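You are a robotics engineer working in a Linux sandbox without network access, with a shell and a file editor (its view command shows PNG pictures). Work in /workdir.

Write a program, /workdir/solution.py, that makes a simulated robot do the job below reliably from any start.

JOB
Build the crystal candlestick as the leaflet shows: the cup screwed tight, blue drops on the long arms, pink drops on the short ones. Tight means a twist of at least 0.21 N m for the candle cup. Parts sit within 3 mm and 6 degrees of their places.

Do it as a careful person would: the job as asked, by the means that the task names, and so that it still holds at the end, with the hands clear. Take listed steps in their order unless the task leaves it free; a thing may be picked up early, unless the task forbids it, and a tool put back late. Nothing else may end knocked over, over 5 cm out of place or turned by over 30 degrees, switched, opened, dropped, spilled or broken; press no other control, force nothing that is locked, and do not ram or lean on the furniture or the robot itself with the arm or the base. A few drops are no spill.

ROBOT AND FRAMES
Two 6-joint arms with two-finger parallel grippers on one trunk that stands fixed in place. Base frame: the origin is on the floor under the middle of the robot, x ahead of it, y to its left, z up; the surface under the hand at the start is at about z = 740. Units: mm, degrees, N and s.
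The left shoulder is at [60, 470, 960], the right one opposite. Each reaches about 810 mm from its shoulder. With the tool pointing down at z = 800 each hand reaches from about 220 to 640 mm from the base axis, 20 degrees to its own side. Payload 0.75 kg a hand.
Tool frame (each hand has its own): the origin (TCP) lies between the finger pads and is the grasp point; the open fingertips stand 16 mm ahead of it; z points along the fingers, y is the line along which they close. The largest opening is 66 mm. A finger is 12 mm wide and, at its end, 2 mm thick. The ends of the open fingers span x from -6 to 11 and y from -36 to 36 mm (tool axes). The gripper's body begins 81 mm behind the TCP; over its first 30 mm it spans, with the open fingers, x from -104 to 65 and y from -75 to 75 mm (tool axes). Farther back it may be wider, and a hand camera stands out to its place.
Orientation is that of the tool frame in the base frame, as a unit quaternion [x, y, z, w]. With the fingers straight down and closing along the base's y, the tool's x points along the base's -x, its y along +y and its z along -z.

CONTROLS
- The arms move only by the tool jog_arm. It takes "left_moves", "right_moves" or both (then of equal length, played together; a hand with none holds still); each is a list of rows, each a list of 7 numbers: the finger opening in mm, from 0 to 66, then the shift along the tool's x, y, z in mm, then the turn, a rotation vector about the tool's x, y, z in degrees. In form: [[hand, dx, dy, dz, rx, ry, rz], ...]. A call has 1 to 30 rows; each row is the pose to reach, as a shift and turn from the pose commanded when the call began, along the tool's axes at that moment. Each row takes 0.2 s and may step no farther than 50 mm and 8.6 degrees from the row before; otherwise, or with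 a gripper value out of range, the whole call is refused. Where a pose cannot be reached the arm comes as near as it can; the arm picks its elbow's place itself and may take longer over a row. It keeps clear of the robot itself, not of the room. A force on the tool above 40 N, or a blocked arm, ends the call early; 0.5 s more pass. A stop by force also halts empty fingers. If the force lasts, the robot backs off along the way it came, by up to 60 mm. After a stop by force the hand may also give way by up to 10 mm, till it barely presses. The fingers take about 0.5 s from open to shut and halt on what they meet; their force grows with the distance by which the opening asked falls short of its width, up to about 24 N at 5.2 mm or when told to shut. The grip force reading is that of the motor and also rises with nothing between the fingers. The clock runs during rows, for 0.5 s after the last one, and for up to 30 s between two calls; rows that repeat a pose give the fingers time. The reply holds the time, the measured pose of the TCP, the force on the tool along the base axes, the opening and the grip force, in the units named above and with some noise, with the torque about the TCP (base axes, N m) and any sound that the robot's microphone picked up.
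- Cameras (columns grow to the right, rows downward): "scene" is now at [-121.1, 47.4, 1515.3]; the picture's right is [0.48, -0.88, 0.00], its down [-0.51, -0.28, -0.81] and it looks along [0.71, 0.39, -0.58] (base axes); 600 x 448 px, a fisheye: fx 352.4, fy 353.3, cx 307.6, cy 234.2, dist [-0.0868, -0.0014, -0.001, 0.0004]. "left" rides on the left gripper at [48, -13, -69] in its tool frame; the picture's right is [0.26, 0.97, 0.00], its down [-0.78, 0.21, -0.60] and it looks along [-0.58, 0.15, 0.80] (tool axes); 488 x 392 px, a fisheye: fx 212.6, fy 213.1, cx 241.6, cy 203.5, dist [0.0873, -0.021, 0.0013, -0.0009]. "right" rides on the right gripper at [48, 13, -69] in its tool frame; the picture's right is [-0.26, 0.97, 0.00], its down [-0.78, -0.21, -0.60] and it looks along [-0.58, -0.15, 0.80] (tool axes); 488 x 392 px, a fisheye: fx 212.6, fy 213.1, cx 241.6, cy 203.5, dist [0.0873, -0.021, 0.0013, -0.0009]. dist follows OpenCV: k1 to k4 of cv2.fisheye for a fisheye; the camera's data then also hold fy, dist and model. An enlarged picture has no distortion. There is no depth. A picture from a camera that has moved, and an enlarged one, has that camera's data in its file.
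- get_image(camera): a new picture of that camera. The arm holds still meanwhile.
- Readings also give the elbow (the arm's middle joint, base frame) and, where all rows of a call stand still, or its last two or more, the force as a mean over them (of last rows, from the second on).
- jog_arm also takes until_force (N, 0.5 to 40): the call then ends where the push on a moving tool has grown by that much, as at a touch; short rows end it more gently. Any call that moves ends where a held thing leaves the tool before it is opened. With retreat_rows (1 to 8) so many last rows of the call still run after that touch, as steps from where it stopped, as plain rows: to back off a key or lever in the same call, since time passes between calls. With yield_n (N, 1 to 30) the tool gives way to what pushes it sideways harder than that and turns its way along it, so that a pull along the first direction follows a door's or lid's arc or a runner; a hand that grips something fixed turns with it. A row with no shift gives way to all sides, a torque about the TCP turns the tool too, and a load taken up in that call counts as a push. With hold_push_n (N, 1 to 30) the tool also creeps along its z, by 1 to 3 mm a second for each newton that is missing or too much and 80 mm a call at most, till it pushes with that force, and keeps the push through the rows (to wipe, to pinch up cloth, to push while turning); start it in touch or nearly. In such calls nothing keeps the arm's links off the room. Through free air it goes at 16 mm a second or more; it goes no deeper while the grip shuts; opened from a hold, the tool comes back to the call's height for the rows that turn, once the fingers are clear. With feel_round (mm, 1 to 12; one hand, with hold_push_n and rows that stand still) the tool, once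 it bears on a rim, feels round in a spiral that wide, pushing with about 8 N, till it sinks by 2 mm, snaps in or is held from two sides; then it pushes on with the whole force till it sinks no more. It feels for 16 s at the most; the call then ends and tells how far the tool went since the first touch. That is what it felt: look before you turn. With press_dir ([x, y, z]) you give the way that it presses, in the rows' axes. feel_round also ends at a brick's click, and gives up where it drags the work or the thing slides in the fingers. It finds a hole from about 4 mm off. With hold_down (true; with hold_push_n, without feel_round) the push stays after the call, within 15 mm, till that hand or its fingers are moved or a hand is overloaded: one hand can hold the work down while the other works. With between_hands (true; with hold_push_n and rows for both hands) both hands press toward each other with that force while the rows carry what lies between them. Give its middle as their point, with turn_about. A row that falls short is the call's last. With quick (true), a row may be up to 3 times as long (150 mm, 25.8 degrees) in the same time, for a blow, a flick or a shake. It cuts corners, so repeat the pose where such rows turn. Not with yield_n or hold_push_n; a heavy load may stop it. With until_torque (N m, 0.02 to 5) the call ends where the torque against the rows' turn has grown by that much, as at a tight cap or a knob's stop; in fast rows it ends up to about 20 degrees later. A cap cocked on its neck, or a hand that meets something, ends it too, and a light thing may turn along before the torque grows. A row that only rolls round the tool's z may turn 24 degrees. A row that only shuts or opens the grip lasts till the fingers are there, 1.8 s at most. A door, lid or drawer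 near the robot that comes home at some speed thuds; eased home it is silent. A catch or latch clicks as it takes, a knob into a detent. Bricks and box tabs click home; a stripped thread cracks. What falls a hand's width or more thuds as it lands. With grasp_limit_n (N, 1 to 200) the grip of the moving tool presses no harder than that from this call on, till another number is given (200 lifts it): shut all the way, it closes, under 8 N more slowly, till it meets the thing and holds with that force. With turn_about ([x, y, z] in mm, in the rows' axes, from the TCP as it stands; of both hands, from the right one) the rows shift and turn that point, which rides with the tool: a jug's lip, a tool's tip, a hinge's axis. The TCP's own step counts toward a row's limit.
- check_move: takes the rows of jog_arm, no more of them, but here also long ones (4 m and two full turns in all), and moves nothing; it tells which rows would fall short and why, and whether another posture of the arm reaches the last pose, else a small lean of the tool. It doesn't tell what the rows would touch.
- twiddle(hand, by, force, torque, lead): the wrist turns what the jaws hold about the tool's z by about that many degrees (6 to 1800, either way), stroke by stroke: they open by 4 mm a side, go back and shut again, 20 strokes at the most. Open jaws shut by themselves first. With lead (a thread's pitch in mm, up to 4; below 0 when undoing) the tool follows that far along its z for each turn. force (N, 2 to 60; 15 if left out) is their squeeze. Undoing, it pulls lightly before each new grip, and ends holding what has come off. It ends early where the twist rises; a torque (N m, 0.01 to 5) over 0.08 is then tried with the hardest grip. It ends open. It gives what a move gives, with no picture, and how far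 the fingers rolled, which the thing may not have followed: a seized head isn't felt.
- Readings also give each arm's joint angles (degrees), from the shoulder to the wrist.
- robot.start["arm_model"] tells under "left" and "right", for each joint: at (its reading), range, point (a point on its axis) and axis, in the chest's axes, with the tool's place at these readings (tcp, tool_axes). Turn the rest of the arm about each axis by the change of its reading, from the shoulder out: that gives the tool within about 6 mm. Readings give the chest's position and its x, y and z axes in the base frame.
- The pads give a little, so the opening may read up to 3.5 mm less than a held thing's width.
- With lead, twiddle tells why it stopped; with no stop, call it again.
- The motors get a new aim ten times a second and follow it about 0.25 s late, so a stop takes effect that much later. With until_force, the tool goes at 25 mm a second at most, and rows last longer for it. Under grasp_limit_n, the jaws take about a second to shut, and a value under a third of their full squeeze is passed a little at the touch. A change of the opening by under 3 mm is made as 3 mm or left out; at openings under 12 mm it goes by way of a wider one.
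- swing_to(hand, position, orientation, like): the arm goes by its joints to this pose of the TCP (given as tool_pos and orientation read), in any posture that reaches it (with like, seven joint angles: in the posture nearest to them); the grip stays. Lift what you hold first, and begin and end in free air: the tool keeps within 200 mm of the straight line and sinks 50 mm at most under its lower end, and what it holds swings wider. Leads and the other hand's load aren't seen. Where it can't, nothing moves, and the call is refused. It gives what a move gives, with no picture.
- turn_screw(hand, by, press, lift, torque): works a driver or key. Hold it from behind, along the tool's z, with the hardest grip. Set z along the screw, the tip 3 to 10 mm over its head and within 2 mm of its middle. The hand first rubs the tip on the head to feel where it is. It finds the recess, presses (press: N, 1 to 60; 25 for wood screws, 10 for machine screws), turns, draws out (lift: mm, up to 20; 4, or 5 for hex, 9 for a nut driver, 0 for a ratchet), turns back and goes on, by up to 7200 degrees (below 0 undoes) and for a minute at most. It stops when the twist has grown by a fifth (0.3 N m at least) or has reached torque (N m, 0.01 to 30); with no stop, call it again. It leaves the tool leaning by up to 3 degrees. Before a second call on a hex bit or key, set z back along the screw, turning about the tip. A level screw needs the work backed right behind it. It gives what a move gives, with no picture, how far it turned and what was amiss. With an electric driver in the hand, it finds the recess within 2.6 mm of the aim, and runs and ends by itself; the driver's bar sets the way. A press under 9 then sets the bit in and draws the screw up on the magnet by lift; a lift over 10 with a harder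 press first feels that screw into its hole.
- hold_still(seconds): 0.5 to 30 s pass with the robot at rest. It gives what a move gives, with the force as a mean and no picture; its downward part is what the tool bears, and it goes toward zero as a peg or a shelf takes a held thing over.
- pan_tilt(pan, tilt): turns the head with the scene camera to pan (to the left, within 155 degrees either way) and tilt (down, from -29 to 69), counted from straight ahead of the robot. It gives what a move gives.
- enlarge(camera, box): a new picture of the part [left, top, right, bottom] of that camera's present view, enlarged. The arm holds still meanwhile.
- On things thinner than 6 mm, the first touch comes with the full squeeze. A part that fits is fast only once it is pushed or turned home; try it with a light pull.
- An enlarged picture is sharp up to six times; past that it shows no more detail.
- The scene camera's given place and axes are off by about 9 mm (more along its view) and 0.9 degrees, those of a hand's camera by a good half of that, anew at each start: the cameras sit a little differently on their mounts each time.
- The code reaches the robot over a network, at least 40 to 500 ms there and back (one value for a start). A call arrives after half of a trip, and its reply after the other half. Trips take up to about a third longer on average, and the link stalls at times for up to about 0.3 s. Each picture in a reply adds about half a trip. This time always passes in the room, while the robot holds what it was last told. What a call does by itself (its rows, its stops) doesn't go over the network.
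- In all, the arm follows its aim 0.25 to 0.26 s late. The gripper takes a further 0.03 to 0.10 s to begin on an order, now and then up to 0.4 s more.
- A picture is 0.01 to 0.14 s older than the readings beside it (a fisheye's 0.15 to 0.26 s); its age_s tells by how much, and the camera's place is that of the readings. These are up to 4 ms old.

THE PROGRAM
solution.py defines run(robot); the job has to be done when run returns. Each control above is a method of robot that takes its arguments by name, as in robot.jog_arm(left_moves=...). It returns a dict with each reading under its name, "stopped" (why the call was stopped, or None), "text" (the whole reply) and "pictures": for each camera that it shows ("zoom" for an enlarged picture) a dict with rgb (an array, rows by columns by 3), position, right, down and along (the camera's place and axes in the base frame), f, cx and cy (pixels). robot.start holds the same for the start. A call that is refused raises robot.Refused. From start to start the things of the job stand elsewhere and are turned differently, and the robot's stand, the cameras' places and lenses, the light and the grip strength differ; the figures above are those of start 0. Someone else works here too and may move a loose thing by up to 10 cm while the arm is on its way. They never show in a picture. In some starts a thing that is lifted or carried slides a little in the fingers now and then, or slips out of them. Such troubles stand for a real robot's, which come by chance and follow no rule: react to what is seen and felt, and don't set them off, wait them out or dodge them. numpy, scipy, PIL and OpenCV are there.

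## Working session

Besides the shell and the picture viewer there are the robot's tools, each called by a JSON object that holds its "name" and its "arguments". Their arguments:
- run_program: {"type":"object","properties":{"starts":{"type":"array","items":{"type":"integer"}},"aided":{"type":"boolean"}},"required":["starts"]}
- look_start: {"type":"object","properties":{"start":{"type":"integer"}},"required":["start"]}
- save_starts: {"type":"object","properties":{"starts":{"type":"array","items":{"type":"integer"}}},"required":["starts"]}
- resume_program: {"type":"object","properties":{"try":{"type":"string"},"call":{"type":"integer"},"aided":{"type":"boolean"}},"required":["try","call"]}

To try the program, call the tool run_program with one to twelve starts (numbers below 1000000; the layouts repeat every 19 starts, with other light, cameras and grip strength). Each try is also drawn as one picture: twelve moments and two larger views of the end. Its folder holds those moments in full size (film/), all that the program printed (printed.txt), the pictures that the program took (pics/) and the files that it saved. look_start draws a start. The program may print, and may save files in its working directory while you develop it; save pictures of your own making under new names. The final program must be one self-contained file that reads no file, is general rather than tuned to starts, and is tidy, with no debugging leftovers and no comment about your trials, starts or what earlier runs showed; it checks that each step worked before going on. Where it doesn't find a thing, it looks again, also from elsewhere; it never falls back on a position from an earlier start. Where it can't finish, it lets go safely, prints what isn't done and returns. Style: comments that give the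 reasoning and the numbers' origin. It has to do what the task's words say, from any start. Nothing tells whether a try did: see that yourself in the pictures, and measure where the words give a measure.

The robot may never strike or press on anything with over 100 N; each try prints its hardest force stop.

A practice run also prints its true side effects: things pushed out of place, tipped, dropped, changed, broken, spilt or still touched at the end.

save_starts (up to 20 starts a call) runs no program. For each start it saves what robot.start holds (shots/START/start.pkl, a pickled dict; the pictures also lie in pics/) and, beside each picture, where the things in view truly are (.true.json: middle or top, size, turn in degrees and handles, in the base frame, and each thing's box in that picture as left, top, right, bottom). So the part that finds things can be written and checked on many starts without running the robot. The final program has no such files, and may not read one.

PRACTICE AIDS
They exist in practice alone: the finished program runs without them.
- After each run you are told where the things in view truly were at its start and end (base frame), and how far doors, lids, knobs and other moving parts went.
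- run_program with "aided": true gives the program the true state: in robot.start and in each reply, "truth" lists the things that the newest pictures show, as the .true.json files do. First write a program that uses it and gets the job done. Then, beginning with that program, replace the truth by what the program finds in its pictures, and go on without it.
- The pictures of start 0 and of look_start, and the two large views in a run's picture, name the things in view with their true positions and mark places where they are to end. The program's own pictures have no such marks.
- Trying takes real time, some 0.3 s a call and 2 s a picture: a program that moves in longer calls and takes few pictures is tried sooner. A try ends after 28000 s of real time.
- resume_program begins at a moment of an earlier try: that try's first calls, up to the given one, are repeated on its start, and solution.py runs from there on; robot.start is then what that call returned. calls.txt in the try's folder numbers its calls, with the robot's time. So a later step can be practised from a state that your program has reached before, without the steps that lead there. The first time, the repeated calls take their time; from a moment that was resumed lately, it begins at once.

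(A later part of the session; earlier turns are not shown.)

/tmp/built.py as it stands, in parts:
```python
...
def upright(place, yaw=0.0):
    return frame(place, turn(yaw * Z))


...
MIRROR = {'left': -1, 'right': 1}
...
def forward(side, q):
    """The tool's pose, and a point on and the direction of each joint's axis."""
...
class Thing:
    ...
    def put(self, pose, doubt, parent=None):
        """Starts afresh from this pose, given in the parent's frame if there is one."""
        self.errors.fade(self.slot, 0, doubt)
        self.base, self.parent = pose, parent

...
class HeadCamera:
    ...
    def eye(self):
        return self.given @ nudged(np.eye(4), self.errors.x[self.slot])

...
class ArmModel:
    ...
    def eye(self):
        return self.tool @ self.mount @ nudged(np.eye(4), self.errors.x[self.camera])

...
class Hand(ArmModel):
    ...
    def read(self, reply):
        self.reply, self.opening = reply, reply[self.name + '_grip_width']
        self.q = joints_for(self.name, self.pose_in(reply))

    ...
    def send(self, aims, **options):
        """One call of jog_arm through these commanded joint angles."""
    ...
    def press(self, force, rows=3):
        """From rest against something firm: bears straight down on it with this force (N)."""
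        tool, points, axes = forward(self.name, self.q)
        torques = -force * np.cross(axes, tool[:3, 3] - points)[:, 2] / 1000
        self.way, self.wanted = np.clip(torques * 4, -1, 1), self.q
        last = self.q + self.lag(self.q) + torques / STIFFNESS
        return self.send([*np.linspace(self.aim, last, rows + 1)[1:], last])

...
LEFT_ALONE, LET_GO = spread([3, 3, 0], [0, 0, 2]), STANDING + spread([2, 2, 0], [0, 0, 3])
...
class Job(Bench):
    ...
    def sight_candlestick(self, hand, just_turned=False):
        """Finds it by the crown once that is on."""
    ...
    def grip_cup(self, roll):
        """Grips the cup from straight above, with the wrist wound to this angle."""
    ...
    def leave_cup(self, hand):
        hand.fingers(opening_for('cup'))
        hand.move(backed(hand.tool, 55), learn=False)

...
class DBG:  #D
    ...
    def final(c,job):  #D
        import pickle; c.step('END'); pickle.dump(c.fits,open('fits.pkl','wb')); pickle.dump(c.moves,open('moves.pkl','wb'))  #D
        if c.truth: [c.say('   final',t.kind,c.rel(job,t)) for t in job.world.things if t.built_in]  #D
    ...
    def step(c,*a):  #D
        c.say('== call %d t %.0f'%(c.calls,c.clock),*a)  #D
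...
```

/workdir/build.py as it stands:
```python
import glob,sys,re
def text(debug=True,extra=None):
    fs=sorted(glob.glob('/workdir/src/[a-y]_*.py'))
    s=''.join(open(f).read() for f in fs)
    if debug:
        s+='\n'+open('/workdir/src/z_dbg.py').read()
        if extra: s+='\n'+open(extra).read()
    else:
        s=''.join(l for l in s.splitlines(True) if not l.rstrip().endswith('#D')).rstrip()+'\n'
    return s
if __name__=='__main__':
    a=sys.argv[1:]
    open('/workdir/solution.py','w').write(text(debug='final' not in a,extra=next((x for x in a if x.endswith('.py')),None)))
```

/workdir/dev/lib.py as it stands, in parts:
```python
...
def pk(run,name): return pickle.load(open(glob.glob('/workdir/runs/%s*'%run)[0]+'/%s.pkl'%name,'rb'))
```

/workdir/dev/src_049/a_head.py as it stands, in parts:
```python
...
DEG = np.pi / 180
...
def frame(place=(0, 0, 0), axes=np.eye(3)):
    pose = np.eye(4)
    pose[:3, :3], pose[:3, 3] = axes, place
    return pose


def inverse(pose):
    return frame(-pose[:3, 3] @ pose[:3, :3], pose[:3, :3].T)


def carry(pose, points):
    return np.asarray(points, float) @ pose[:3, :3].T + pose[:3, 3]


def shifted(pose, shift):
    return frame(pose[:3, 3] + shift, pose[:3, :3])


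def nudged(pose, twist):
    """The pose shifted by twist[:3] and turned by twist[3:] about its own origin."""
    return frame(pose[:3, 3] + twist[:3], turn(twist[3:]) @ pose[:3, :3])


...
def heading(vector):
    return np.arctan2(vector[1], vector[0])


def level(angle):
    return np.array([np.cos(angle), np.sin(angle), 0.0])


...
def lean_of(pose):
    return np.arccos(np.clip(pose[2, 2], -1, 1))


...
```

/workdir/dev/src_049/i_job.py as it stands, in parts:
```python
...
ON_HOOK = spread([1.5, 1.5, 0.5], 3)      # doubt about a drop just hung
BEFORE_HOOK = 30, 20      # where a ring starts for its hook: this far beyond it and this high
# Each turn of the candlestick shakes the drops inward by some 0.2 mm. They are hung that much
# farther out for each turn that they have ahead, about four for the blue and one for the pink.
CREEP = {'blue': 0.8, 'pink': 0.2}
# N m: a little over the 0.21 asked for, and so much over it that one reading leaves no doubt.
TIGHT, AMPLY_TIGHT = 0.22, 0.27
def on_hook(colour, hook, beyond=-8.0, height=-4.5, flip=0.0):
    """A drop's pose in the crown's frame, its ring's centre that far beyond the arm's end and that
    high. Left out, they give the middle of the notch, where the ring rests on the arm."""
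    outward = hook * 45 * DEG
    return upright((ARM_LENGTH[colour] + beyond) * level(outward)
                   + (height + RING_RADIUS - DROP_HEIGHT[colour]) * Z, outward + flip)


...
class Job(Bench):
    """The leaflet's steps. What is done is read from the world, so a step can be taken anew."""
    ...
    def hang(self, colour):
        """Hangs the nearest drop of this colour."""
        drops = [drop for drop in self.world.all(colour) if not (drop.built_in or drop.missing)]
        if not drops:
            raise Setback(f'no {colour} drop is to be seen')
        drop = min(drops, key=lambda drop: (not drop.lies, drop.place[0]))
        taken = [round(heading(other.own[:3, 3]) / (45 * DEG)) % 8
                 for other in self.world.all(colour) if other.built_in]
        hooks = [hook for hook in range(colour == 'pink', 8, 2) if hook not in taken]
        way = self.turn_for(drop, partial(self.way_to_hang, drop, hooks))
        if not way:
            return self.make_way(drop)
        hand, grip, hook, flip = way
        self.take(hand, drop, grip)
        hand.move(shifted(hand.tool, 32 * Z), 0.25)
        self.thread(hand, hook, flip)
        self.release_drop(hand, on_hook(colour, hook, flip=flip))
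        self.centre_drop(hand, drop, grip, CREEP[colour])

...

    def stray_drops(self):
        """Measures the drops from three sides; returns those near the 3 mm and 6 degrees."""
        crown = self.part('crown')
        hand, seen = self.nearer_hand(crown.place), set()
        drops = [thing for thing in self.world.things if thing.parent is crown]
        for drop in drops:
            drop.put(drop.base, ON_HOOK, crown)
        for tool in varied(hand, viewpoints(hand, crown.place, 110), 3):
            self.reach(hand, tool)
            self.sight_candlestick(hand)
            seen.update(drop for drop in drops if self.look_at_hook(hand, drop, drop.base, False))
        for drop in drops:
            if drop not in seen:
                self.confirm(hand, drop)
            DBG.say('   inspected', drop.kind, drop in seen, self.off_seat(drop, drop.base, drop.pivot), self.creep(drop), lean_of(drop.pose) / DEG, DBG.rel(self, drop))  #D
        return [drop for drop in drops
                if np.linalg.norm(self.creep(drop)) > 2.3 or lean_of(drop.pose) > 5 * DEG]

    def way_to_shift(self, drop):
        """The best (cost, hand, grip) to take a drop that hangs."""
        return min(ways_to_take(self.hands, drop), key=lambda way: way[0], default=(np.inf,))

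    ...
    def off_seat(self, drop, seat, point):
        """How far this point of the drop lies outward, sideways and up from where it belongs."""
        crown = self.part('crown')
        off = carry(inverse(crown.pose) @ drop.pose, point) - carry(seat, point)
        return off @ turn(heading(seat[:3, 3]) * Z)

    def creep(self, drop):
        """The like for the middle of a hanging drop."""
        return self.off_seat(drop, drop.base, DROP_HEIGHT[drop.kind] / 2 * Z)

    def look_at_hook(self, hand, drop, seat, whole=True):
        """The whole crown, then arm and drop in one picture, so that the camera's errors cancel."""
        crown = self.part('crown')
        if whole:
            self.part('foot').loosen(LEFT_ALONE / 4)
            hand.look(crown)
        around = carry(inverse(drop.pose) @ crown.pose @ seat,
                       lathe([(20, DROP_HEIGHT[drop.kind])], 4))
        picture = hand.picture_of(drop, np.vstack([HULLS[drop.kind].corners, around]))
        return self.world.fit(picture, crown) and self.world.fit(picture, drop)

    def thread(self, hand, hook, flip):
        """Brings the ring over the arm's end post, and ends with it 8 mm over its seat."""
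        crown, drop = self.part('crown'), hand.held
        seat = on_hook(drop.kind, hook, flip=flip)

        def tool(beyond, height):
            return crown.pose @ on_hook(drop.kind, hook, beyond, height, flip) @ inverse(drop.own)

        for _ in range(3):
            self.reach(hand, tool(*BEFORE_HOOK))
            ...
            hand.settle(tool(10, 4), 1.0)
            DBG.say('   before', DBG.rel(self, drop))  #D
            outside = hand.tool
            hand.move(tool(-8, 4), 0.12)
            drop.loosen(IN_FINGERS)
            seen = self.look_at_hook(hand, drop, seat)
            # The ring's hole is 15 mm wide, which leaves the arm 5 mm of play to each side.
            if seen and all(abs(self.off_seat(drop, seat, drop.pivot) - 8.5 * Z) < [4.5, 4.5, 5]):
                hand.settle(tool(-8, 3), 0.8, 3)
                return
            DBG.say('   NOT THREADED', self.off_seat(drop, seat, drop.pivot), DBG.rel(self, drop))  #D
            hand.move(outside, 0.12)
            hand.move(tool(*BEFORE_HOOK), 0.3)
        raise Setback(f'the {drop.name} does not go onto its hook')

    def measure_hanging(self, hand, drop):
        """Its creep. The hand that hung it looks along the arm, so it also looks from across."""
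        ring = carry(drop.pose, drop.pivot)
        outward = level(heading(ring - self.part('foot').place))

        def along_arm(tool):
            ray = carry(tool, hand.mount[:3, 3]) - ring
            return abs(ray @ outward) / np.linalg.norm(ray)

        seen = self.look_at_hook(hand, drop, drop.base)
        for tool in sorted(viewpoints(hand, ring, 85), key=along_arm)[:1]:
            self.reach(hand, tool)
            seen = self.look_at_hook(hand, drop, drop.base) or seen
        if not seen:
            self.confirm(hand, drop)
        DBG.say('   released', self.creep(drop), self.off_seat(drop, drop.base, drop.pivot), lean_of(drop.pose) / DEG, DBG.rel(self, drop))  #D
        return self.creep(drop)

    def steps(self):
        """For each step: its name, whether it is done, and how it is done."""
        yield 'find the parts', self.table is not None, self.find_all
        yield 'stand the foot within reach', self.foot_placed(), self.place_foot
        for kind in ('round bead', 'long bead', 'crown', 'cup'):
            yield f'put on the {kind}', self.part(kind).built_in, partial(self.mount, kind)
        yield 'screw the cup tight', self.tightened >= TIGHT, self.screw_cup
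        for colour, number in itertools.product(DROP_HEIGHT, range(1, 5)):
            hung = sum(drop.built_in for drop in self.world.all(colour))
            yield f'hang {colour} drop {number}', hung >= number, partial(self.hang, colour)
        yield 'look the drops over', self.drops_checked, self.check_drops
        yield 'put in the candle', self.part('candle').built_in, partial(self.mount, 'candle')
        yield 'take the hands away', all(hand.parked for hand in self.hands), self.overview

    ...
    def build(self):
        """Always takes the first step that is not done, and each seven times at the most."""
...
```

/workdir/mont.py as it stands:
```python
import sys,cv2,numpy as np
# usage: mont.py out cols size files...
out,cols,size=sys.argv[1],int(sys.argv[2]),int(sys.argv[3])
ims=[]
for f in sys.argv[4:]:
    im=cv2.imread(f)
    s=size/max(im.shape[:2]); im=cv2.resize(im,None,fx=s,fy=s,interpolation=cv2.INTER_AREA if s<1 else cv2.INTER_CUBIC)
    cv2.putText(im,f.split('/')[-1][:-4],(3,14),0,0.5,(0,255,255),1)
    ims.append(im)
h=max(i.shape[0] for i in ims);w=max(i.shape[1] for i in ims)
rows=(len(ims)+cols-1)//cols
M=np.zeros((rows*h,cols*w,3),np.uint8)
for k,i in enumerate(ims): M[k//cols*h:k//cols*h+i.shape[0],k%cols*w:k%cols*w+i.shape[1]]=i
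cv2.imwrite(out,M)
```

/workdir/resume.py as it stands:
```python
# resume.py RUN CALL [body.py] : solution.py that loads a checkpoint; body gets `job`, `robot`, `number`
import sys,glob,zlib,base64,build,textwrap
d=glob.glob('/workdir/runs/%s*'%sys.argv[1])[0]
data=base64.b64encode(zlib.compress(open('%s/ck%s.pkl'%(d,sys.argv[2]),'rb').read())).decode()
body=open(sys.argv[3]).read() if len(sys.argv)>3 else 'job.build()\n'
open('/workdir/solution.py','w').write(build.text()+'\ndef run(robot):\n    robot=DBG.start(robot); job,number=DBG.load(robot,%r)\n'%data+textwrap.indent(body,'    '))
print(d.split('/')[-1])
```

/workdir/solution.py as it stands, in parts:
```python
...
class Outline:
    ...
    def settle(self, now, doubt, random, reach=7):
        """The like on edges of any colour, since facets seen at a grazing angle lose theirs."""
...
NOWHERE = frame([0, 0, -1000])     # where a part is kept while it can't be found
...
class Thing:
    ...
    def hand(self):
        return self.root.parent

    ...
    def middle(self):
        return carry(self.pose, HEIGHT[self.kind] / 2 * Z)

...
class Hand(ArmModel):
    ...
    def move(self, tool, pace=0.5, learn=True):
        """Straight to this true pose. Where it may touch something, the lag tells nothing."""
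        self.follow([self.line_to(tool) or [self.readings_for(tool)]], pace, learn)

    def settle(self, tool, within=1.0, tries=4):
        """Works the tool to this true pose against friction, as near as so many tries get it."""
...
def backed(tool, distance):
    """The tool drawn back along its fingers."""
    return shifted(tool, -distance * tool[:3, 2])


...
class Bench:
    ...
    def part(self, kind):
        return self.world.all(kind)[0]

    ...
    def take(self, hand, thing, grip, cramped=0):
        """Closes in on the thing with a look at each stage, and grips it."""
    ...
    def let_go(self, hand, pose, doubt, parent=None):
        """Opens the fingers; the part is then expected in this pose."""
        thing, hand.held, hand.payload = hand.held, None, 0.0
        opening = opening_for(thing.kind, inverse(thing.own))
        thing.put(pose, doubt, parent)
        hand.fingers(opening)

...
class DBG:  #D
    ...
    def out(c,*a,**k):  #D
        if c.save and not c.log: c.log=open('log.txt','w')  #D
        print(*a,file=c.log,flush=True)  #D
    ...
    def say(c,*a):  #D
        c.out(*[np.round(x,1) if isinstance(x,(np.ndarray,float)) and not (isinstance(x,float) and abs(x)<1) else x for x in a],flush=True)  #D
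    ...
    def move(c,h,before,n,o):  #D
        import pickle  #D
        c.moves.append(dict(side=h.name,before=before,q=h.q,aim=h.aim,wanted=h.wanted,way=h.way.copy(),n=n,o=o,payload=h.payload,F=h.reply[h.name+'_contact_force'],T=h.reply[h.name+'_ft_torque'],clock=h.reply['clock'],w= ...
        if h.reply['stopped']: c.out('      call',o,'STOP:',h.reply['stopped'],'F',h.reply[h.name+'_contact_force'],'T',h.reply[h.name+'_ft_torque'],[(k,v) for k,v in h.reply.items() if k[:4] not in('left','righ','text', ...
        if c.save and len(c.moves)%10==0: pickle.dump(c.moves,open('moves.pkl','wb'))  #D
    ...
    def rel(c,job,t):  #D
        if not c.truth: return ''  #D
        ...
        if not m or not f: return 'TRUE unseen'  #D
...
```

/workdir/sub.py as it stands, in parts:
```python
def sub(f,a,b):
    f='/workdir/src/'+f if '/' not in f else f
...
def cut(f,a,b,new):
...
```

```bash
cd /workdir && grep -B1 -E "HELD" runs/051_start62/log.txt | grep settled | cut -c1-100; python3 - <<'E'
import re,glob,numpy as np
np.set_printoptions(suppress=True,precision=2,linewidth=160)
a=[];b=[]
for f in sorted(glob.glob('runs/03[2-5]*/log.txt')):
    L=open(f).read().splitlines()
    for i,l in enumerate(L):
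        if 'threaded' in l:
            m=re.match(r'\s+settled (\d+) \[(.*)\]',L[i-1])
            if m: a.append([int(m[1]),*map(float,m[2].split())])
        if '   before' in l:
            m=re.match(r'\s+settled (\d+) \[(.*)\]',L[i-1])
            if m: b.append([int(m[1]),*map(float,m[2].split())])
for v in a,b:
    v=np.array(v); print(len(v),np.bincount(v[:,0].astype(int)))
    for k in range(5):
        w=v[v[:,0]==k]
        if len(w): print(' ',k,np.sqrt((w[:,1:]**2).mean(0)))
E
cat sub.py
```

```text
      settled 4 [-0.   1.6  1.7  0.4  0.   0.2]
      settled 2 [-0.   0.1  0.4 -0.   0.1  0.1]
      settled 4 [ 0.2 -0.6 -1.  -0.1 -0.1  0.3]
      settled 4 [-0.8 -1.1 -1.3 -0.   0.1 -0. ]
      settled 2 [ 0.4  0.  -0.7  0.2  0.1  0.2]
      settled 4 [-0.7 -0.1 -0.6  0.   0.2 -0.3]
      settled 1 [ 0.4  0.2 -0.4  0.   0.   0.2]
      settled 4 [-0.6 -1.2 -1.7 -0.2  0.1  0.2]
232 [22 53 58 87 12]
  0 [0.31 0.29 0.95 0.15 0.18 0.26]
  1 [0.27 0.34 0.59 0.14 0.13 0.33]
  2 [0.37 0.34 0.65 0.14 0.13 0.26]
  3 [0.54 0.65 1.18 0.18 0.16 0.37]
  4 [0.4  0.49 1.31 0.21 0.14 0.2 ]
205 [64 62 36 18 25]
  0 [0.4  0.43 0.88 0.18 0.23 0.23]
  1 [0.44 0.41 0.89 0.17 0.14 0.26]
  2 [0.44 0.49 0.76 0.15 0.12 0.33]
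  3 [0.42 0.45 0.78 0.14 0.12 0.32]
  4 [0.77 0.68 1.12 0.19 0.2  0.33]
def sub(f,a,b):
    f='/workdir/src/'+f if '/' not in f else f
    s=open(f).read(); assert s.count(a)==1,(f,a,s.count(a)); open(f,'w').write(s.replace(a,b))
def cut(f,a,b,new):
    f='/workdir/src/'+f if '/' not in f else f
    s=open(f).read(); assert s.count(a)==1,(f,a,s.count(a)); i=s.index(a); j=s.index(b,i+1) if b else len(s); open(f,'w').write(s[:i]+new+s[j:])
```

```bash
cd /workdir && grep -n "def nudged" -A8 src/a_head.py && grep -n "def between" -A6 src/a_head.py && python3 - <<'E'
from sub import sub,cut
f='i_job.py'
cut(f,"# Each turn of the candlestick shakes","# N m: a little over",'''# Each turn of the candlestick shakes the drops inward by 0.1 to 0.2 mm. The blue ones have about
# four turns ahead, so they are hung that much farther out.
CREEP = {'blue': 0.5, 'pink': 0.0}
# A ring that bears on the anticlockwise edge of its 3 mm arm stays hanging from that edge, 2 to 4
# degrees aslant. So it is let go half of its play (mm) to that side, and leaning the other way.
RING_ASIDE, COUNTER_LEAN = 0.7, -1.5 * DEG
''')
cut(f,"        self.release_drop(hand, on_hook(colour, hook, flip=flip))","    def stray_drops",'''        self.release_drop(hand, on_hook(colour, hook, flip=flip), CREEP[colour])
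        self.centre_drop(hand, drop, grip, CREEP[colour])

    def release_drop(self, hand, seat, lead):
        """Lowers the ring into the notch, that far outward of its middle, and leaves it."""
        crown, drop = self.part('crown'), hand.held
        ring, outward = frame(carry(seat, drop.pivot)), level(heading(seat[:3, 3]))
        shift = lead * outward + RING_ASIDE * np.cross(Z, outward) + 0.7 * Z
        goal = nudged(ring, np.r_[shift, COUNTER_LEAN * outward]) @ inverse(ring) @ seat
        tool = crown.pose @ goal @ inverse(drop.own)
        hand.move(tool, 0.1, learn=False)
        hand.settle(tool, 0.7, 12)
        DBG.say('   letting go', self.off_seat(drop, seat, drop.pivot), self.off_seat(drop, seat, 0 * Z))  #D
        self.let_go(hand, seat, ON_HOOK, crown)
        hand.move(backed(hand.tool, 45), 0.3)

    def centre_drop(self, hand, drop, grip, lead=0.0):
        """Sets a hanging drop anew till it hangs plumb, that far outward of its notch's middle.

        The ring can slide along the notch by 4 mm either way, and friction holds it where it is.
        """
        seat = drop.base
        for attempt in range(5):
            self.measure_hanging(hand, drop)
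            ring, tip = self.ends(drop)
            off = (ring[0] + tip[0]) / 2 - lead
            if (abs(off) < 1.1 and abs(tip[1]) < 1.8) or attempt == 4:
                return
            self.take(hand, drop, grip)
            self.look_at_hook(hand, drop, seat)
            # The hand looks along the arm, so along it only the shift from here is trusted.
            aim = self.off_seat(drop, seat, drop.pivot)[0] - off
            hand.move(shifted(hand.tool, 5 * Z), 0.12)
            self.release_drop(hand, seat, aim)

''')
cut(f,"            DBG.say('   inspected'","    def way_to_shift",'''            DBG.say('   inspected', drop.kind, round(heading(drop.base[:3, 3]) / 45 / DEG) % 8, drop in seen, *self.ends(drop), lean_of(drop.pose) / DEG, DBG.rel(self, drop))  #D
        return [drop for drop in drops if np.linalg.norm(self.ends(drop), axis=1).max() > 2.6]

''')
cut(f,"    def creep(self, drop):","    def look_at_hook",'''    def ends(self, drop):
        """The like for the ring's centre and the tip of a hanging drop."""
        return [self.off_seat(drop, drop.base, point) for point in (drop.pivot, np.zeros(3))]

''')
cut(f,"        DBG.say('   released'","    def steps",'''        DBG.say('   released', drop.kind, round(heading(drop.base[:3, 3]) / 45 / DEG) % 8, *self.ends(drop), lean_of(drop.pose) / DEG, DBG.rel(self, drop))  #D

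''')
sub(f,'''"""Its creep. The hand that hung it looks along the arm, so it also looks from across."""''','''"""The hand that hung it looks along the arm, so it also looks from across."""''')
sub(f,"                hand.settle(tool(-8, 3), 0.8, 3)\n","")
sub(f,'''ends with it 8 mm over its seat.''','''ends with it 8.5 mm over its seat.''')
E
cat > dev/x_lean2.py <<'E'
DBG.quiet=2
job.last_taken=None; job.world.unconfirmed=[]
for h in job.hands: h.__dict__.setdefault('seat',(NOWHERE,None)); h.__dict__.setdefault('width',0.0)
for t in job.world.things: t.name=t.kind
plain=Job.turn_candlestick
def watched(self,angle):
    plain(self,angle); self.stray_drops()
Job.turn_candlestick=watched
job.build()
E
python3 resume.py 035_start62 301 dev/x_lean2.py && python3 -m py_compile solution.py && python3 -m pyflakes solution.py 2>&1 | head -5
```

```text
52:def nudged(pose, twist):
53-    """The pose shifted by twist[:3] and turned by twist[3:] about its own origin."""
54-    return frame(pose[:3, 3] + twist[:3], turn(twist[3:]) @ pose[:3, :3])
55-
56-
57-def between(first, second):
58-    """The twist that nudges the first pose into the second."""
59-    spin = Rotation.from_matrix(second[:3, :3] @ first[:3, :3].T).as_rotvec()
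60-    return np.r_[second[:3, 3] - first[:3, 3], spin]
57:def between(first, second):
58-    """The twist that nudges the first pose into the second."""
59-    spin = Rotation.from_matrix(second[:3, :3] @ first[:3, :3].T).as_rotvec()
60-    return np.r_[second[:3, 3] - first[:3, 3], spin]
61-
62-
63-def upright(place, yaw=0.0):
035_start62
python3.13: No module named pyflakes
```

{"name": "resume_program", "arguments": {"try": "035_start62", "call": 301, "aided": true}}

```text
start 62: the program ran to its end; ended at 1580 s after 685 calls; force stops 0; side effects: none; picture: runs/052_start62/film.png
truly, at the start (base frame, mm): candlestick foot middle [550.0, 22.0, 817.0], turned 178.0 degrees; round stem bead middle [314.0, 106.0, 761.0], turned 152.0 degrees; long stem bead middle [572.0, -76.0, 768.0], turned -78.0 degrees; hook crown middle [465.0, 279.0, 748.0], turned 156.0 degrees; candle middle [355.0, -187.0, 775.0], turned 172.0 degrees; long prism drop middle [305.0, -111.0, 789.0], turned 28.0 degrees; long prism drop middle [346.0, -90.0, 789.0], turned 28.0 degrees; long prism drop middle [387.0, -68.0, 789.0], turned 28.0 degrees; long prism drop middle [427.0, -47.0, 789.0], turned 28.0 degrees; short prism drop middle [431.0, -284.0, 778.0], turned 22.0 degrees; short prism drop middle [473.0, -266.0, 778.0], turned 22.0 degrees; short prism drop middle [516.0, -249.0, 778.0], turned 22.0 degrees; short prism drop middle [558.0, -232.0, 778.0], turned 22.0 degrees; candle cup middle [428.0, 34.0, 755.0], turned 89.0 degrees; drop holder middle [366.0, -79.0, 753.0], turned -62.0 degrees; drop holder middle [494.0, -258.0, 753.0], turned -68.0 degrees
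truly, at the end (base frame, mm): candlestick foot middle [314.0, 105.0, 817.0], turned 134.0 degrees; round stem bead middle [315.0, 104.0, 793.0], turned -129.0 degrees; long stem bead middle [314.0, 104.0, 842.0], turned -135.0 degrees; hook crown middle [314.0, 104.0, 878.0], turned 44.0 degrees; candle middle [314.0, 105.0, 934.0], turned 151.0 degrees; long prism drop middle [262.0, 158.0, 834.0], turned -47.0 degrees; long prism drop middle [259.0, 50.0, 834.0], turned 43.0 degrees; long prism drop middle [367.0, 50.0, 834.0], turned 134.0 degrees; long prism drop middle [369.0, 157.0, 834.0], turned -137.0 degrees; short prism drop middle [368.0, 104.0, 845.0], turned 179.0 degrees; short prism drop middle [259.0, 105.0, 845.0], turned -2.0 degrees; short prism drop middle [313.0, 51.0, 845.0], turned 88.0 degrees; candle cup middle [314.0, 105.0, 901.0], turned 19.0 degrees; drop holder middle [495.0, -258.0, 753.0], turned -68.0 degrees
The candlestick is built; the cup took 0.29 N m.
```

```bash
cd /workdir && cat > ln.sh <<'E'
grep -E "letting|released|inspected|turn by|SETBACK|EXCEP" runs/$1*/log.txt | sed -E 's/ TRUE.*tilt/ T/; s/([0-9]\.[0-9])[0-9]+/\1/; s/ +/ /g' | cut -c1-110
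E
bash ln.sh 052; grep -B1 "letting" runs/052*/log.txt | grep settled | awk '{printf "%s ",$2}'
```

```text
 letting go [0.7 0.2 0.7] [ 0.5 -1.8 0.8]
 released blue 6 [-0. 0.1 -0.2] [ 0.3 -0.3 -0.2] 0.2 T 0/0
 letting go [0.7 0.5 1.6] [ 0.9 -1.4 1.6]
 released blue 0 [ 1.4 0.3 -0.2] [ 1.5 -0.1 -0.2] 0.2 T 0/0
== call 362 t 667 turn by 105.0
 inspected blue 6 True [-0. 0.1 0. ] [0.2 1.5 0. ] 1.1 T 1/0
 inspected blue 0 True [1.6 0.3 0.1] [1.5 0.8 0.1] 0.5 T 1/0
 letting go [-0. 0.4 0.8] [-0. -1.6 0.8]
 released blue 2 [-1. 0.2 -0. ] [-1. -2. 0.] 1.7 T 1/0
 letting go [-0.2 0.3 0.2] [ 0. -1.4 0.3]
 released blue 2 [0.3 0.3 0. ] [0.5 0.5 0. ] 0.2 T 1/0
== call 446 t 812 turn by 90.0
 inspected blue 6 True [-1.2 0.2 0.1] [-0.9 2.9 0.2] 2.1 T 2/0
 inspected blue 0 True [ 1.8 -0. 0. ] [1.9 2.6 0.1] 2.2 T 2/0
 inspected blue 2 True [ 0.4 0.3 -0.1] [ 0.3 2.5 -0.1] 1.8 T 2/0
 letting go [1. 0.7 0.2] [ 1.3 -1.1 0.2]
 released blue 4 [ 0.2 0.3 -0.1] [ 0.4 -0.9 -0.1] 0.9 T 1/0
 letting go [-0.4 0.7 0.2] [-0.4 -0.6 0.2]
 released pink 3 [ 0.2 0.1 -0.2] [ 0.3 -0.5 -0.2] 0.8 T 1/0
== call 547 t 973 turn by 60.0
 inspected blue 6 True [-1.2 0.1 -0.1] [-1.3 2.8 -0. ] 2.2 T 2/0
 inspected blue 0 True [2. 0. 0.] [2. 2.8 0.1] 2.3 T 2/0
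 inspected blue 2 True [ 0.6 0.2 -0.1] [ 0.8 2.4 -0.1] 1.8 T 2/0
 inspected blue 4 True [ 0.4 0.3 -0.1] [ 0.3 2.3 -0.1] 1.5 T 2/0
 inspected pink 3 True [ 0.2 0.3 -0.1] [ 0.1 0.1 -0.1] 0.3 T 0/0
 letting go [-0. 0.7 2. ] [-0. -0.7 2. ]
 released pink 5 [0.2 0.3 0. ] [ 0.3 -0.6 0. ] 0.9 T 1/0
== call 619 t 1082 turn by 90.0
 inspected blue 6 True [-1.3 0.2 0. ] [-1.2 1.5 0.1] 1.1 T 1/0
 inspected blue 0 True [ 1.7 0.3 -0.1] [ 1.4 1.9 -0.1] 1.4 T 1/0
 inspected blue 2 True [ 0.3 -0.1 -0.1] [0.3 3. 0. ] 2.4 T 2/0
 inspected blue 4 True [ 0.3 0.1 -0.1] [ 0.5 2.4 -0. ] 1.8 T 2/0
 inspected pink 3 True [ 0.3 0. -0.1] [ 0.5 2.4 -0.1] 2.6 T 2/0
 inspected pink 5 True [ 0.2 0.3 -0.1] [ 0.1 0.6 -0.1] 0.3 T 1/0
 letting go [0.5 0.4 0.7] [ 0.4 -0.9 0.7]
 released pink 7 [ 0.7 0.2 -0.1] [ 0.8 -1.1 -0.1] 1.4 T 1/0
== call 701 t 1203 turn by 90.0
 inspected blue 6 True [-1.2 0.2 0.1] [-1. 1.5 0.1] 1.0 T 1/0
 inspected blue 0 True [ 1.7 0.3 -0. ] [ 1.6 1.1 -0. ] 0.7 T 1/0
 inspected blue 2 True [ 0.3 0.1 -0.1] [ 0. 2.6 -0. ] 1.9 T 2/0
 inspected blue 4 True [ 0.3 0.3 -0. ] [0.4 2.9 0. ] 2.1 T 2/0
 inspected pink 3 True [ 0.3 0.2 -0.1] [ 0.3 2.8 -0. ] 2.9 T 3/0
 inspected pink 5 True [ 0.3 0.2 -0. ] [ 0.5 2. -0. ] 2.0 T 2/0
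 inspected pink 7 True [ 0.9 0.3 -0.1] [ 0.9 -0.3 -0. ] 0.5 T 0/0
 letting go [-0. 1. 0.1] [ 0. -0.2 0.1]
 released pink 1 [ 0.2 0.3 -0.1] [ 0.2 0.7 -0.1] 0.4 T 1/0
 inspected blue 6 True [-1.2 0.2 0.1] [-0.9 1.5 0.1] 1.0 T 1/0
 inspected blue 0 True [1.7 0.2 0.1] [1.6 1. 0.1] 0.7 T 1/0
 inspected blue 2 True [ 0.3 0.1 -0.2] [-0. 2.8 -0.1] 2.2 T 2/0
 inspected blue 4 True [ 0.4 0.2 -0.1] [ 0.4 2.9 -0. ] 2.0 T 2/0
 inspected pink 3 True [ 0.3 0.3 -0.1] [0.3 2.7 0. ] 2.8 T 3/0
 inspected pink 5 True [ 0.4 0.2 -0. ] [ 0.5 2. -0. ] 2.0 T 2/0
 inspected pink 7 True [ 0.9 0.2 -0. ] [ 1. -0.2 -0. ] 0.5 T 0/0
 inspected pink 1 True [ 0.2 0.2 -0.1] [ 0.1 1. -0.1] 0.9 T 1/0
 released blue 2 [0.3 0. 0.1] [0.3 2. 0.1] 1.7 T 2/0
 letting go [0.5 0.6 0.3] [ 0.5 -1.2 0.3]
 released blue 2 [0.2 0.2 0. ] [0.1 0.6 0. ] 0.3 T 1/0
 released blue 4 [0.3 0.2 0.1] [0.2 2.4 0.2] 1.7 T 2/0
 letting go [-0.6 0.2 0.8] [-0.5 -2. 0.9]
 released blue 4 [0.3 0.2 0.1] [ 0.1 -0.8 0.1] 0.8 T 1/0
 released pink 3 [0.3 0.3 0. ] [0.3 2.3 0.1] 2.4 T 2/0
 letting go [-0.3 0.7 0.2] [-0.4 -0.6 0.2]
 released pink 3 [-0.1 0.3 0.1] [-0. 0.3 0.1] 0.1 T 0/0
 inspected blue 6 True [-1.2 0.2 0.1] [-0.9 1.5 0.1] 0.9 T 1/0
 inspected blue 0 True [1.8 0.2 0. ] [1.7 1. 0. ] 0.6 T 1/0
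 inspected blue 2 True [ 0.2 0.2 -0.1] [-0.1 1.1 -0.1] 0.7 T 1/0
 inspected blue 4 True [ 0.4 0.2 -0. ] [ 0.2 -0.6 -0. ] 0.6 T 1/0
 inspected pink 3 True [-0.1 0.2 -0.1] [-0.2 0.4 -0.1] 0.3 T 0/0
 inspected pink 5 True [ 0.3 0.2 -0.1] [ 0.5 2. -0. ] 1.9 T 2/0
 inspected pink 7 True [ 0.9 0.3 -0. ] [ 1. 0.1 -0. ] 0.2 T 0/0
 inspected pink 1 True [ 0.2 0.2 -0.1] [ 0.1 1. -0.1] 1.0 T 1/0
1 0 2 0 2 2 1 1 2 1 0 0 
```

```bash
cd /workdir && grep -n "MARK put in the candle\|final" runs/052*/log.txt | cut -c1-110; grep "take blue\|take pink" runs/052*/log.txt | tail -4; grep -A3 "turn by" runs/052*/log.txt | head -3;  grep "lifted\|turned" runs/052*/log.txt | cut -c1-120; cat > dev/x_lean3.py <<'E'
DBG.quiet=2
foot=job.part('foot')
def eased(hand,angle,top):
    n=int(np.ceil(abs(angle)/top*1.57)); turns=angle*(1-np.cos(np.linspace(0,np.pi,n+1)))/2
    start=hand.aim
    for part in np.array_split(turns[1:],int(np.ceil(n/30))):
        hand.send(start+part[:,None]*np.eye(6)[5]*MIRROR[hand.name])
    hand.wanted=hand.wanted+angle*np.eye(6)[5]*MIRROR[hand.name]
for mode in ('grip','lift','eased','eased'):
    DBG.step('turn by',mode); angle=90*DEG
    hand=job.grip_cup(-angle/2); before=hand.q[5]
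    if mode!='grip': hand.press(-4)
    if mode=='eased': eased(hand,angle,4.8*DEG); foot.put(upright(foot.place, foot.yaw - abs(hand.q[5] - before)), LET_GO)
    if mode!='grip': hand.press(1)
    job.leave_cup(hand); job.sight_candlestick(hand,just_turned=True); job.stray_drops()
DBG.final(job)
E
C=$(grep "MARK put in the candle" runs/052*/log.txt | awk '{print $3}'); echo $C; python3 resume.py 052_start62 $C dev/x_lean3.py; tail -2 runs/052*/calls.txt | cut -c1-100
```

```text
183:== call 943 t 1512 MARK put in the candle None
194:   final round bead TRUE [ 1. -1.] z 32.0 yaw 97 tilt 0/0 foot [314.0, 105.0] 134
195:   final long bead TRUE [ 0. -1.] z 74.0 yaw 91 tilt 0/0 foot [314.0, 105.0] 134
196:   final crown TRUE [ 0. -1.] z 130.0 yaw -90 tilt 0/0 foot [314.0, 105.0] 134
197:   final cup TRUE [0. 0.] z 145.5 yaw -115 tilt 0/0 foot [314.0, 105.0] 134
198:   final candle TRUE [0. 0.] z 158.5 yaw 17 tilt 0/0 foot [314.0, 105.0] 134
199:   final blue TRUE r-L -9.4 off 0.2 ringz -5.0 yaw -1 tilt 1/0
200:   final blue TRUE r-L -6.6 off 1.0 ringz -5.0 yaw -1 tilt 1/0
201:   final blue TRUE r-L -8.0 off 0.3 ringz -5.0 yaw 0 tilt 1/0
202:   final blue TRUE r-L -8.0 off -0.4 ringz -5.0 yaw -1 tilt 0/0
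203:   final pink TRUE r-L -8.0 off 0.4 ringz -5.0 yaw 0 tilt 0/0
204:   final pink TRUE r-L -7.5 off 1.0 ringz -5.0 yaw -1 tilt 2/0
205:   final pink TRUE r-L -7.0 off 0.5 ringz -5.0 yaw -1 tilt 0/0
206:   final pink TRUE r-L -8.5 off -0.1 ringz -5.0 yaw -1 tilt 1/0
== call 753 t 1267 take pink right tilt 10.0
== call 831 t 1375 take blue left tilt 0.0
== call 859 t 1413 take blue left tilt 0.0
== call 885 t 1452 take pink left tilt 0.0
== call 362 t 667 turn by 105.0
   quarters [ 1.9  0.7 -0.1  0.9] off by -0.861132305267553
      settled 1 [-0.3  0.1  0.2 -0.1  0.2 -0.3]
   lifted TRUE [0. 0.] z 0.5 yaw 0 tilt 0/0 foot [313.0, 110.0] -146
   turned TRUE [0. 0.] z 1.5 yaw 0 tilt 1/1 foot [314.0, 109.0] 110 -0.06388065282375853
   lifted TRUE [0. 0.] z 0.5 yaw 0 tilt 0/0 foot [315.0, 107.0] 117
   turned TRUE [0. 0.] z 1.5 yaw 0 tilt 0/0 foot [312.0, 105.0] 26 -0.03192292256458673
   lifted TRUE [0. 0.] z 0.5 yaw 0 tilt 0/0 foot [312.0, 106.0] 23
   turned TRUE [0. 0.] z 0.5 yaw 0 tilt 0/0 foot [312.0, 105.0] -42 0.008598495842089
   lifted TRUE [0. 0.] z 0.5 yaw 0 tilt 0/0 foot [311.0, 106.0] -42
   turned TRUE [0. 0.] z 1.5 yaw 0 tilt 1/1 foot [313.0, 105.0] -134 0.019997006743143406
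   lifted TRUE [0. 0.] z 0.5 yaw 0 tilt 0/0 foot [313.0, 105.0] -134
   turned TRUE [0. 0.] z 1.5 yaw 0 tilt 0/0 foot [314.0, 104.0] 134 -0.03956071067205236
943
052_start62
985 1579.4 s get_image
986 1579.7 s get_image
```

{"name": "resume_program", "arguments": {"try": "052_start62", "call": 943, "aided": true}}

```text
start 62: the program crashed; ended at 1599 s after 63 calls; force stops 0; side effects: none; picture: runs/053_start62/film.png
truly, at the start (base frame, mm): candlestick foot middle [550.0, 22.0, 817.0], turned 178.0 degrees; round stem bead middle [314.0, 106.0, 761.0], turned 152.0 degrees; long stem bead middle [572.0, -76.0, 768.0], turned -78.0 degrees; hook crown middle [465.0, 279.0, 748.0], turned 156.0 degrees; candle middle [355.0, -187.0, 775.0], turned 172.0 degrees; long prism drop middle [305.0, -111.0, 789.0], turned 28.0 degrees; long prism drop middle [346.0, -90.0, 789.0], turned 28.0 degrees; long prism drop middle [387.0, -68.0, 789.0], turned 28.0 degrees; long prism drop middle [427.0, -47.0, 789.0], turned 28.0 degrees; short prism drop middle [431.0, -284.0, 778.0], turned 22.0 degrees; short prism drop middle [473.0, -266.0, 778.0], turned 22.0 degrees; short prism drop middle [516.0, -249.0, 778.0], turned 22.0 degrees; short prism drop middle [558.0, -232.0, 778.0], turned 22.0 degrees; candle cup middle [428.0, 34.0, 755.0], turned 89.0 degrees; drop holder middle [366.0, -79.0, 753.0], turned -62.0 degrees; drop holder middle [494.0, -258.0, 753.0], turned -68.0 degrees
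truly, at the end (base frame, mm): candlestick foot middle [320.0, 108.0, 817.0], turned 134.0 degrees; round stem bead middle [321.0, 108.0, 793.0], turned -129.0 degrees; long stem bead middle [321.0, 108.0, 842.0], turned -136.0 degrees; hook crown middle [320.0, 108.0, 878.0], turned 44.0 degrees; candle middle [355.0, -187.0, 775.0], turned 172.0 degrees; long prism drop middle [269.0, 160.0, 834.0], turned -49.0 degrees; long prism drop middle [268.0, 56.0, 834.0], turned 43.0 degrees; long prism drop middle [372.0, 55.0, 834.0], turned 136.0 degrees; long prism drop middle [372.0, 159.0, 834.0], turned -140.0 degrees; short prism drop middle [265.0, 109.0, 845.0], turned -1.0 degrees; short prism drop middle [333.0, 39.0, 770.0], turned 88.0 degrees; candle cup middle [320.0, 108.0, 901.0], turned 19.0 degrees; drop holder middle [366.0, -80.0, 753.0], turned -62.0 degrees; drop holder middle [494.0, -258.0, 753.0], turned -68.0 degrees
Traceback (most recent call last):
  File "solution.py", line 2609, in run
    job.leave_cup(hand); job.sight_candlestick(hand,just_turned=True); job.stray_drops()
                                                                       ~~~~~~~~~~~~~~~^^
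  File "solution.py", line 2357, in stray_drops
    self.confirm(hand, drop)
    ~~~~~~~~~~~~^^^^^^^^^^^^
  File "solution.py", line 1848, in confirm
    raise Setback(f'the {thing.name} has not stayed where it was put')
<run_path>.Setback: the pink has not stayed where it was put
```

```bash
cd /workdir && cut -c1-170 runs/053*/log.txt | head -40; sed -n 940,975p runs/053*/calls.txt | cut -c1-130; ls runs/053*/film runs/053*/pics | tr '\n' ' '
```

```text
== call 943 t 0 turn by grip
      settled 4 [-0.2  0.2 -0.5  0.2 -0.   0.6]
   quarters [5.3 5.  4.8 5. ] off by 0.12157824550469254
   inspected blue 6 True [-2.9  0.2  0.1] [-2.4  1.9  0.1] 1.4 TRUE r-L -11.2 off 0.6 ringz -5.0 yaw -3 tilt 1/0
   inspected blue 0 True [-1.8  0.2  0. ] [-2.   2.   0.1] 1.6 TRUE r-L -10.5 off 1.3 ringz -5.0 yaw -1 tilt 2/0
   inspected blue 2 True [-1.6  0.2 -0.2] [-2.2  2.2 -0.2] 1.7 TRUE r-L -9.8 off 0.6 ringz -5.0 yaw 2 tilt 2/0
   inspected blue 4 True [-3.  -0.1  0. ] [-2.7  3.2  0.1] 2.5 TRUE r-L -11.2 off 0.6 ringz -5.0 yaw -4 tilt 2/0
   inspected pink 3 True [ 2.3 -0.4  0.1] [3.7 3.1 0.2] 4.4 TRUE r-L -5.0 off 1.0 ringz -5.0 yaw -16 tilt 4/0
   inspected pink 5 True [ 1.   0.1 -0.1] [ 1.2  2.7 -0. ] 2.9 TRUE r-L -7.0 off -0.0 ringz -5.0 yaw -1 tilt 3/0
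   inspected pink 7 True [ 1.4  0.3 -0.1] [ 1.5  1.7 -0.1] 1.6 TRUE r-L -7.0 off -0.0 ringz -5.0 yaw 0 tilt 2/0
940 1518.1 s get_image
941 1518.4 s get_image
942 1518.7 s get_image
943 1519.0 s get_image
944 1524.4 s jog_arm
945 1524.7 s enlarge
946 1527.3 s jog_arm
947 1528.7 s jog_arm
948 1528.9 s enlarge
949 1530.7 s jog_arm
950 1531.9 s jog_arm
951 1533.0 s jog_arm
952 1534.1 s jog_arm
953 1535.2 s jog_arm
954 1536.8 s jog_arm
955 1538.3 s jog_arm
956 1540.7 s jog_arm
957 1540.9 s enlarge
958 1545.7 s jog_arm
959 1545.9 s enlarge
960 1546.4 s enlarge
961 1547.0 s enlarge
962 1547.5 s enlarge
963 1548.0 s enlarge
964 1548.6 s enlarge
965 1549.2 s enlarge
966 1549.7 s enlarge
967 1550.3 s enlarge
968 1555.8 s jog_arm
969 1556.1 s enlarge
970 1556.5 s enlarge
971 1557.0 s enlarge
972 1557.6 s enlarge
973 1558.1 s enlarge
974 1558.6 s enlarge
975 1559.1 s enlarge
runs/053_start62/film: 00_574s.png 01_638s.png 02_752s.png 03_836s.png 04_982s.png 05_1091s.png 06_1279s.png 07_1419s.png 08_1575s.png 09_1575s.png 10_1576s.png 11_1599s.png  runs/053_start62/pics: 1005_scene.json 1005_scene.png 1007_zoom.json 1007_zoom.png 1010_zoom.json 1010_zoom.png 1019_zoom.json 1019_zoom.png 1021_zoom.json 1021_zoom.png 1022_zoom.json 1022_zoom.png 1023_zoom.json 1023_zoom.png 1024_zoom.json 1024_zoom.png 1025_zoom.json 1025_zoom.png 1026_zoom.json 1026_zoom.png 1027_zoom.json 1027_zoom.png 1028_zoom.json 1028_zoom.png 1029_zoom.json 1029_zoom.png 1031_zoom.json 1031_zoom.png 1032_zoom.json 1032_zoom.png 1033_zoom.json 1033_zoom.png 1034_zoom.json 1034_zoom.png 1035_zoom.json 1035_zoom.png 1036_zoom.json 1036_zoom.png 1037_zoom.json 1037_zoom.png 1038_zoom.json 1038_zoom.png 1039_zoom.json 1039_zoom.png 1042_zoom.json 1042_zoom.png 1043_zoom.json 1043_zoom.png 1044_zoom.json 1044_zoom.png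 1045_zoom.json 1045_zoom.png 1046_zoom.json 1046_zoom.png 1047_zoom.json 1047_zoom.png 1048_zoom.json 1048_zoom.png 1049_zoom.json 1049_zoom.png 1050_zoom.json 1050_zoom.png 1051_scene.json 1051_scene.png 1052_scene.json 1052_scene.png 1053_scene.json 1053_scene.png 1054_scene.json 1054_scene.png 1055_scene.json 1055_scene.png 1056_scene.json 1056_scene.png 1057_scene.json 1057_scene.png 1058_zoom.json 1058_zoom.png 1060_zoom.json 1060_zoom.png 1062_zoom.json 1062_zoom.png 1064_zoom.json 1064_zoom.png 1066_zoom.json 1066_zoom.png 1068_zoom.json 1068_zoom.png 
```

```bash
cd /workdir && python3 mont.py /tmp/m3.png 4 380 runs/053*/pics/1005_scene.png runs/053*/pics/1007_zoom.png runs/053*/pics/1010_zoom.png runs/053*/pics/1019_zoom.png runs/053*/pics/1021_zoom.png runs/053*/film/08*.png runs/053*/film/11*.png runs/053*/pics/1058_zoom.png && python3 - <<'E'
import pickle,numpy as np,glob
np.set_printoptions(suppress=True,precision=2,linewidth=170)
exec(open('dev/lib.py').read())
M=pk('053','moves')
for m in M[:10]:
    print(m['side'],m['n'],'t',m['clock'],'pos',forward(m['side'],m['q'])[0][:3,3].round(1),'q',(m['q']/DEG).round(1),'w',m['w'],'F',m['F'],'T',m['T'])
E
```

```text
left 22 t 1524.4 pos [314.3 105.6 970.2] q [55.1 17.9 83.1 -0.  78.7 -0.1] w 50.2 F [1.8, -2.2, 3.1] T [0.17, 0.18, 0.03]
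left 8 t 1527.3 pos [319.8 107.4 915.5] q [54.4 21.3 88.8 -0.  69.9 -0.2] w 50.2 F [0.6, -1.5, 3.4] T [0.15, 0.2, 0.02]
left 3 t 1528.7 pos [320.4 108.3 913.4] q [54.2 21.4 89.   0.1 69.7 44.4] w 50.2 F [1.3, -1.0, 2.7] T [0.13, 0.14, 0.03]
left 4 t 1530.7 pos [319.9 108.7 914.4] q [54.2 21.4 88.8  0.1 70.2 44.7] w 50.2 F [-3.1, 3.8, -0.4] T [0.06, -0.06, -0.06]
left 2 t 1531.9 pos [319.9 108.6 914.9] q [54.2 21.3 88.9  0.1 70.1 44.6] w 50.2 F [2.4, -6.2, -3.5] T [0.05, 0.15, 0.04]
left 2 t 1533.0 pos [320.3 108.1 915.8] q [54.2 21.2 88.8  0.1 70.1 44.6] w 50.2 F [-3.3, 4.0, -2.9] T [-0.14, -0.15, 0.02]
left 2 t 1534.1 pos [320.4 108.1 916. ] q [54.2 21.2 88.7  0.1 70.1 44.4] w 50.2 F [1.7, -4.1, -0.1] T [0.15, 0.06, 0.02]
left 2 t 1535.2 pos [321.1 108.5 916. ] q [54.1 21.2 88.8  0.2 70.  44.3] w 50.2 F [4.0, -5.5, 1.6] T [0.13, 0.01, 0.02]
left 4 t 1536.8 pos [321.3 109.  915.9] q [54.  21.2 88.7  0.2 70.2 44.2] w 29.6 F [0.4, 0.3, 0.8] T [0.26, 0.1, 0.05]
left 4 t 1538.3 pos [321.2 109.1 917.1] q [54.  21.2 88.5  0.2 70.6 44.2] w 49.6 F [-3.0, 4.4, -1.7] T [-0.09, -0.19, -0.04]
```

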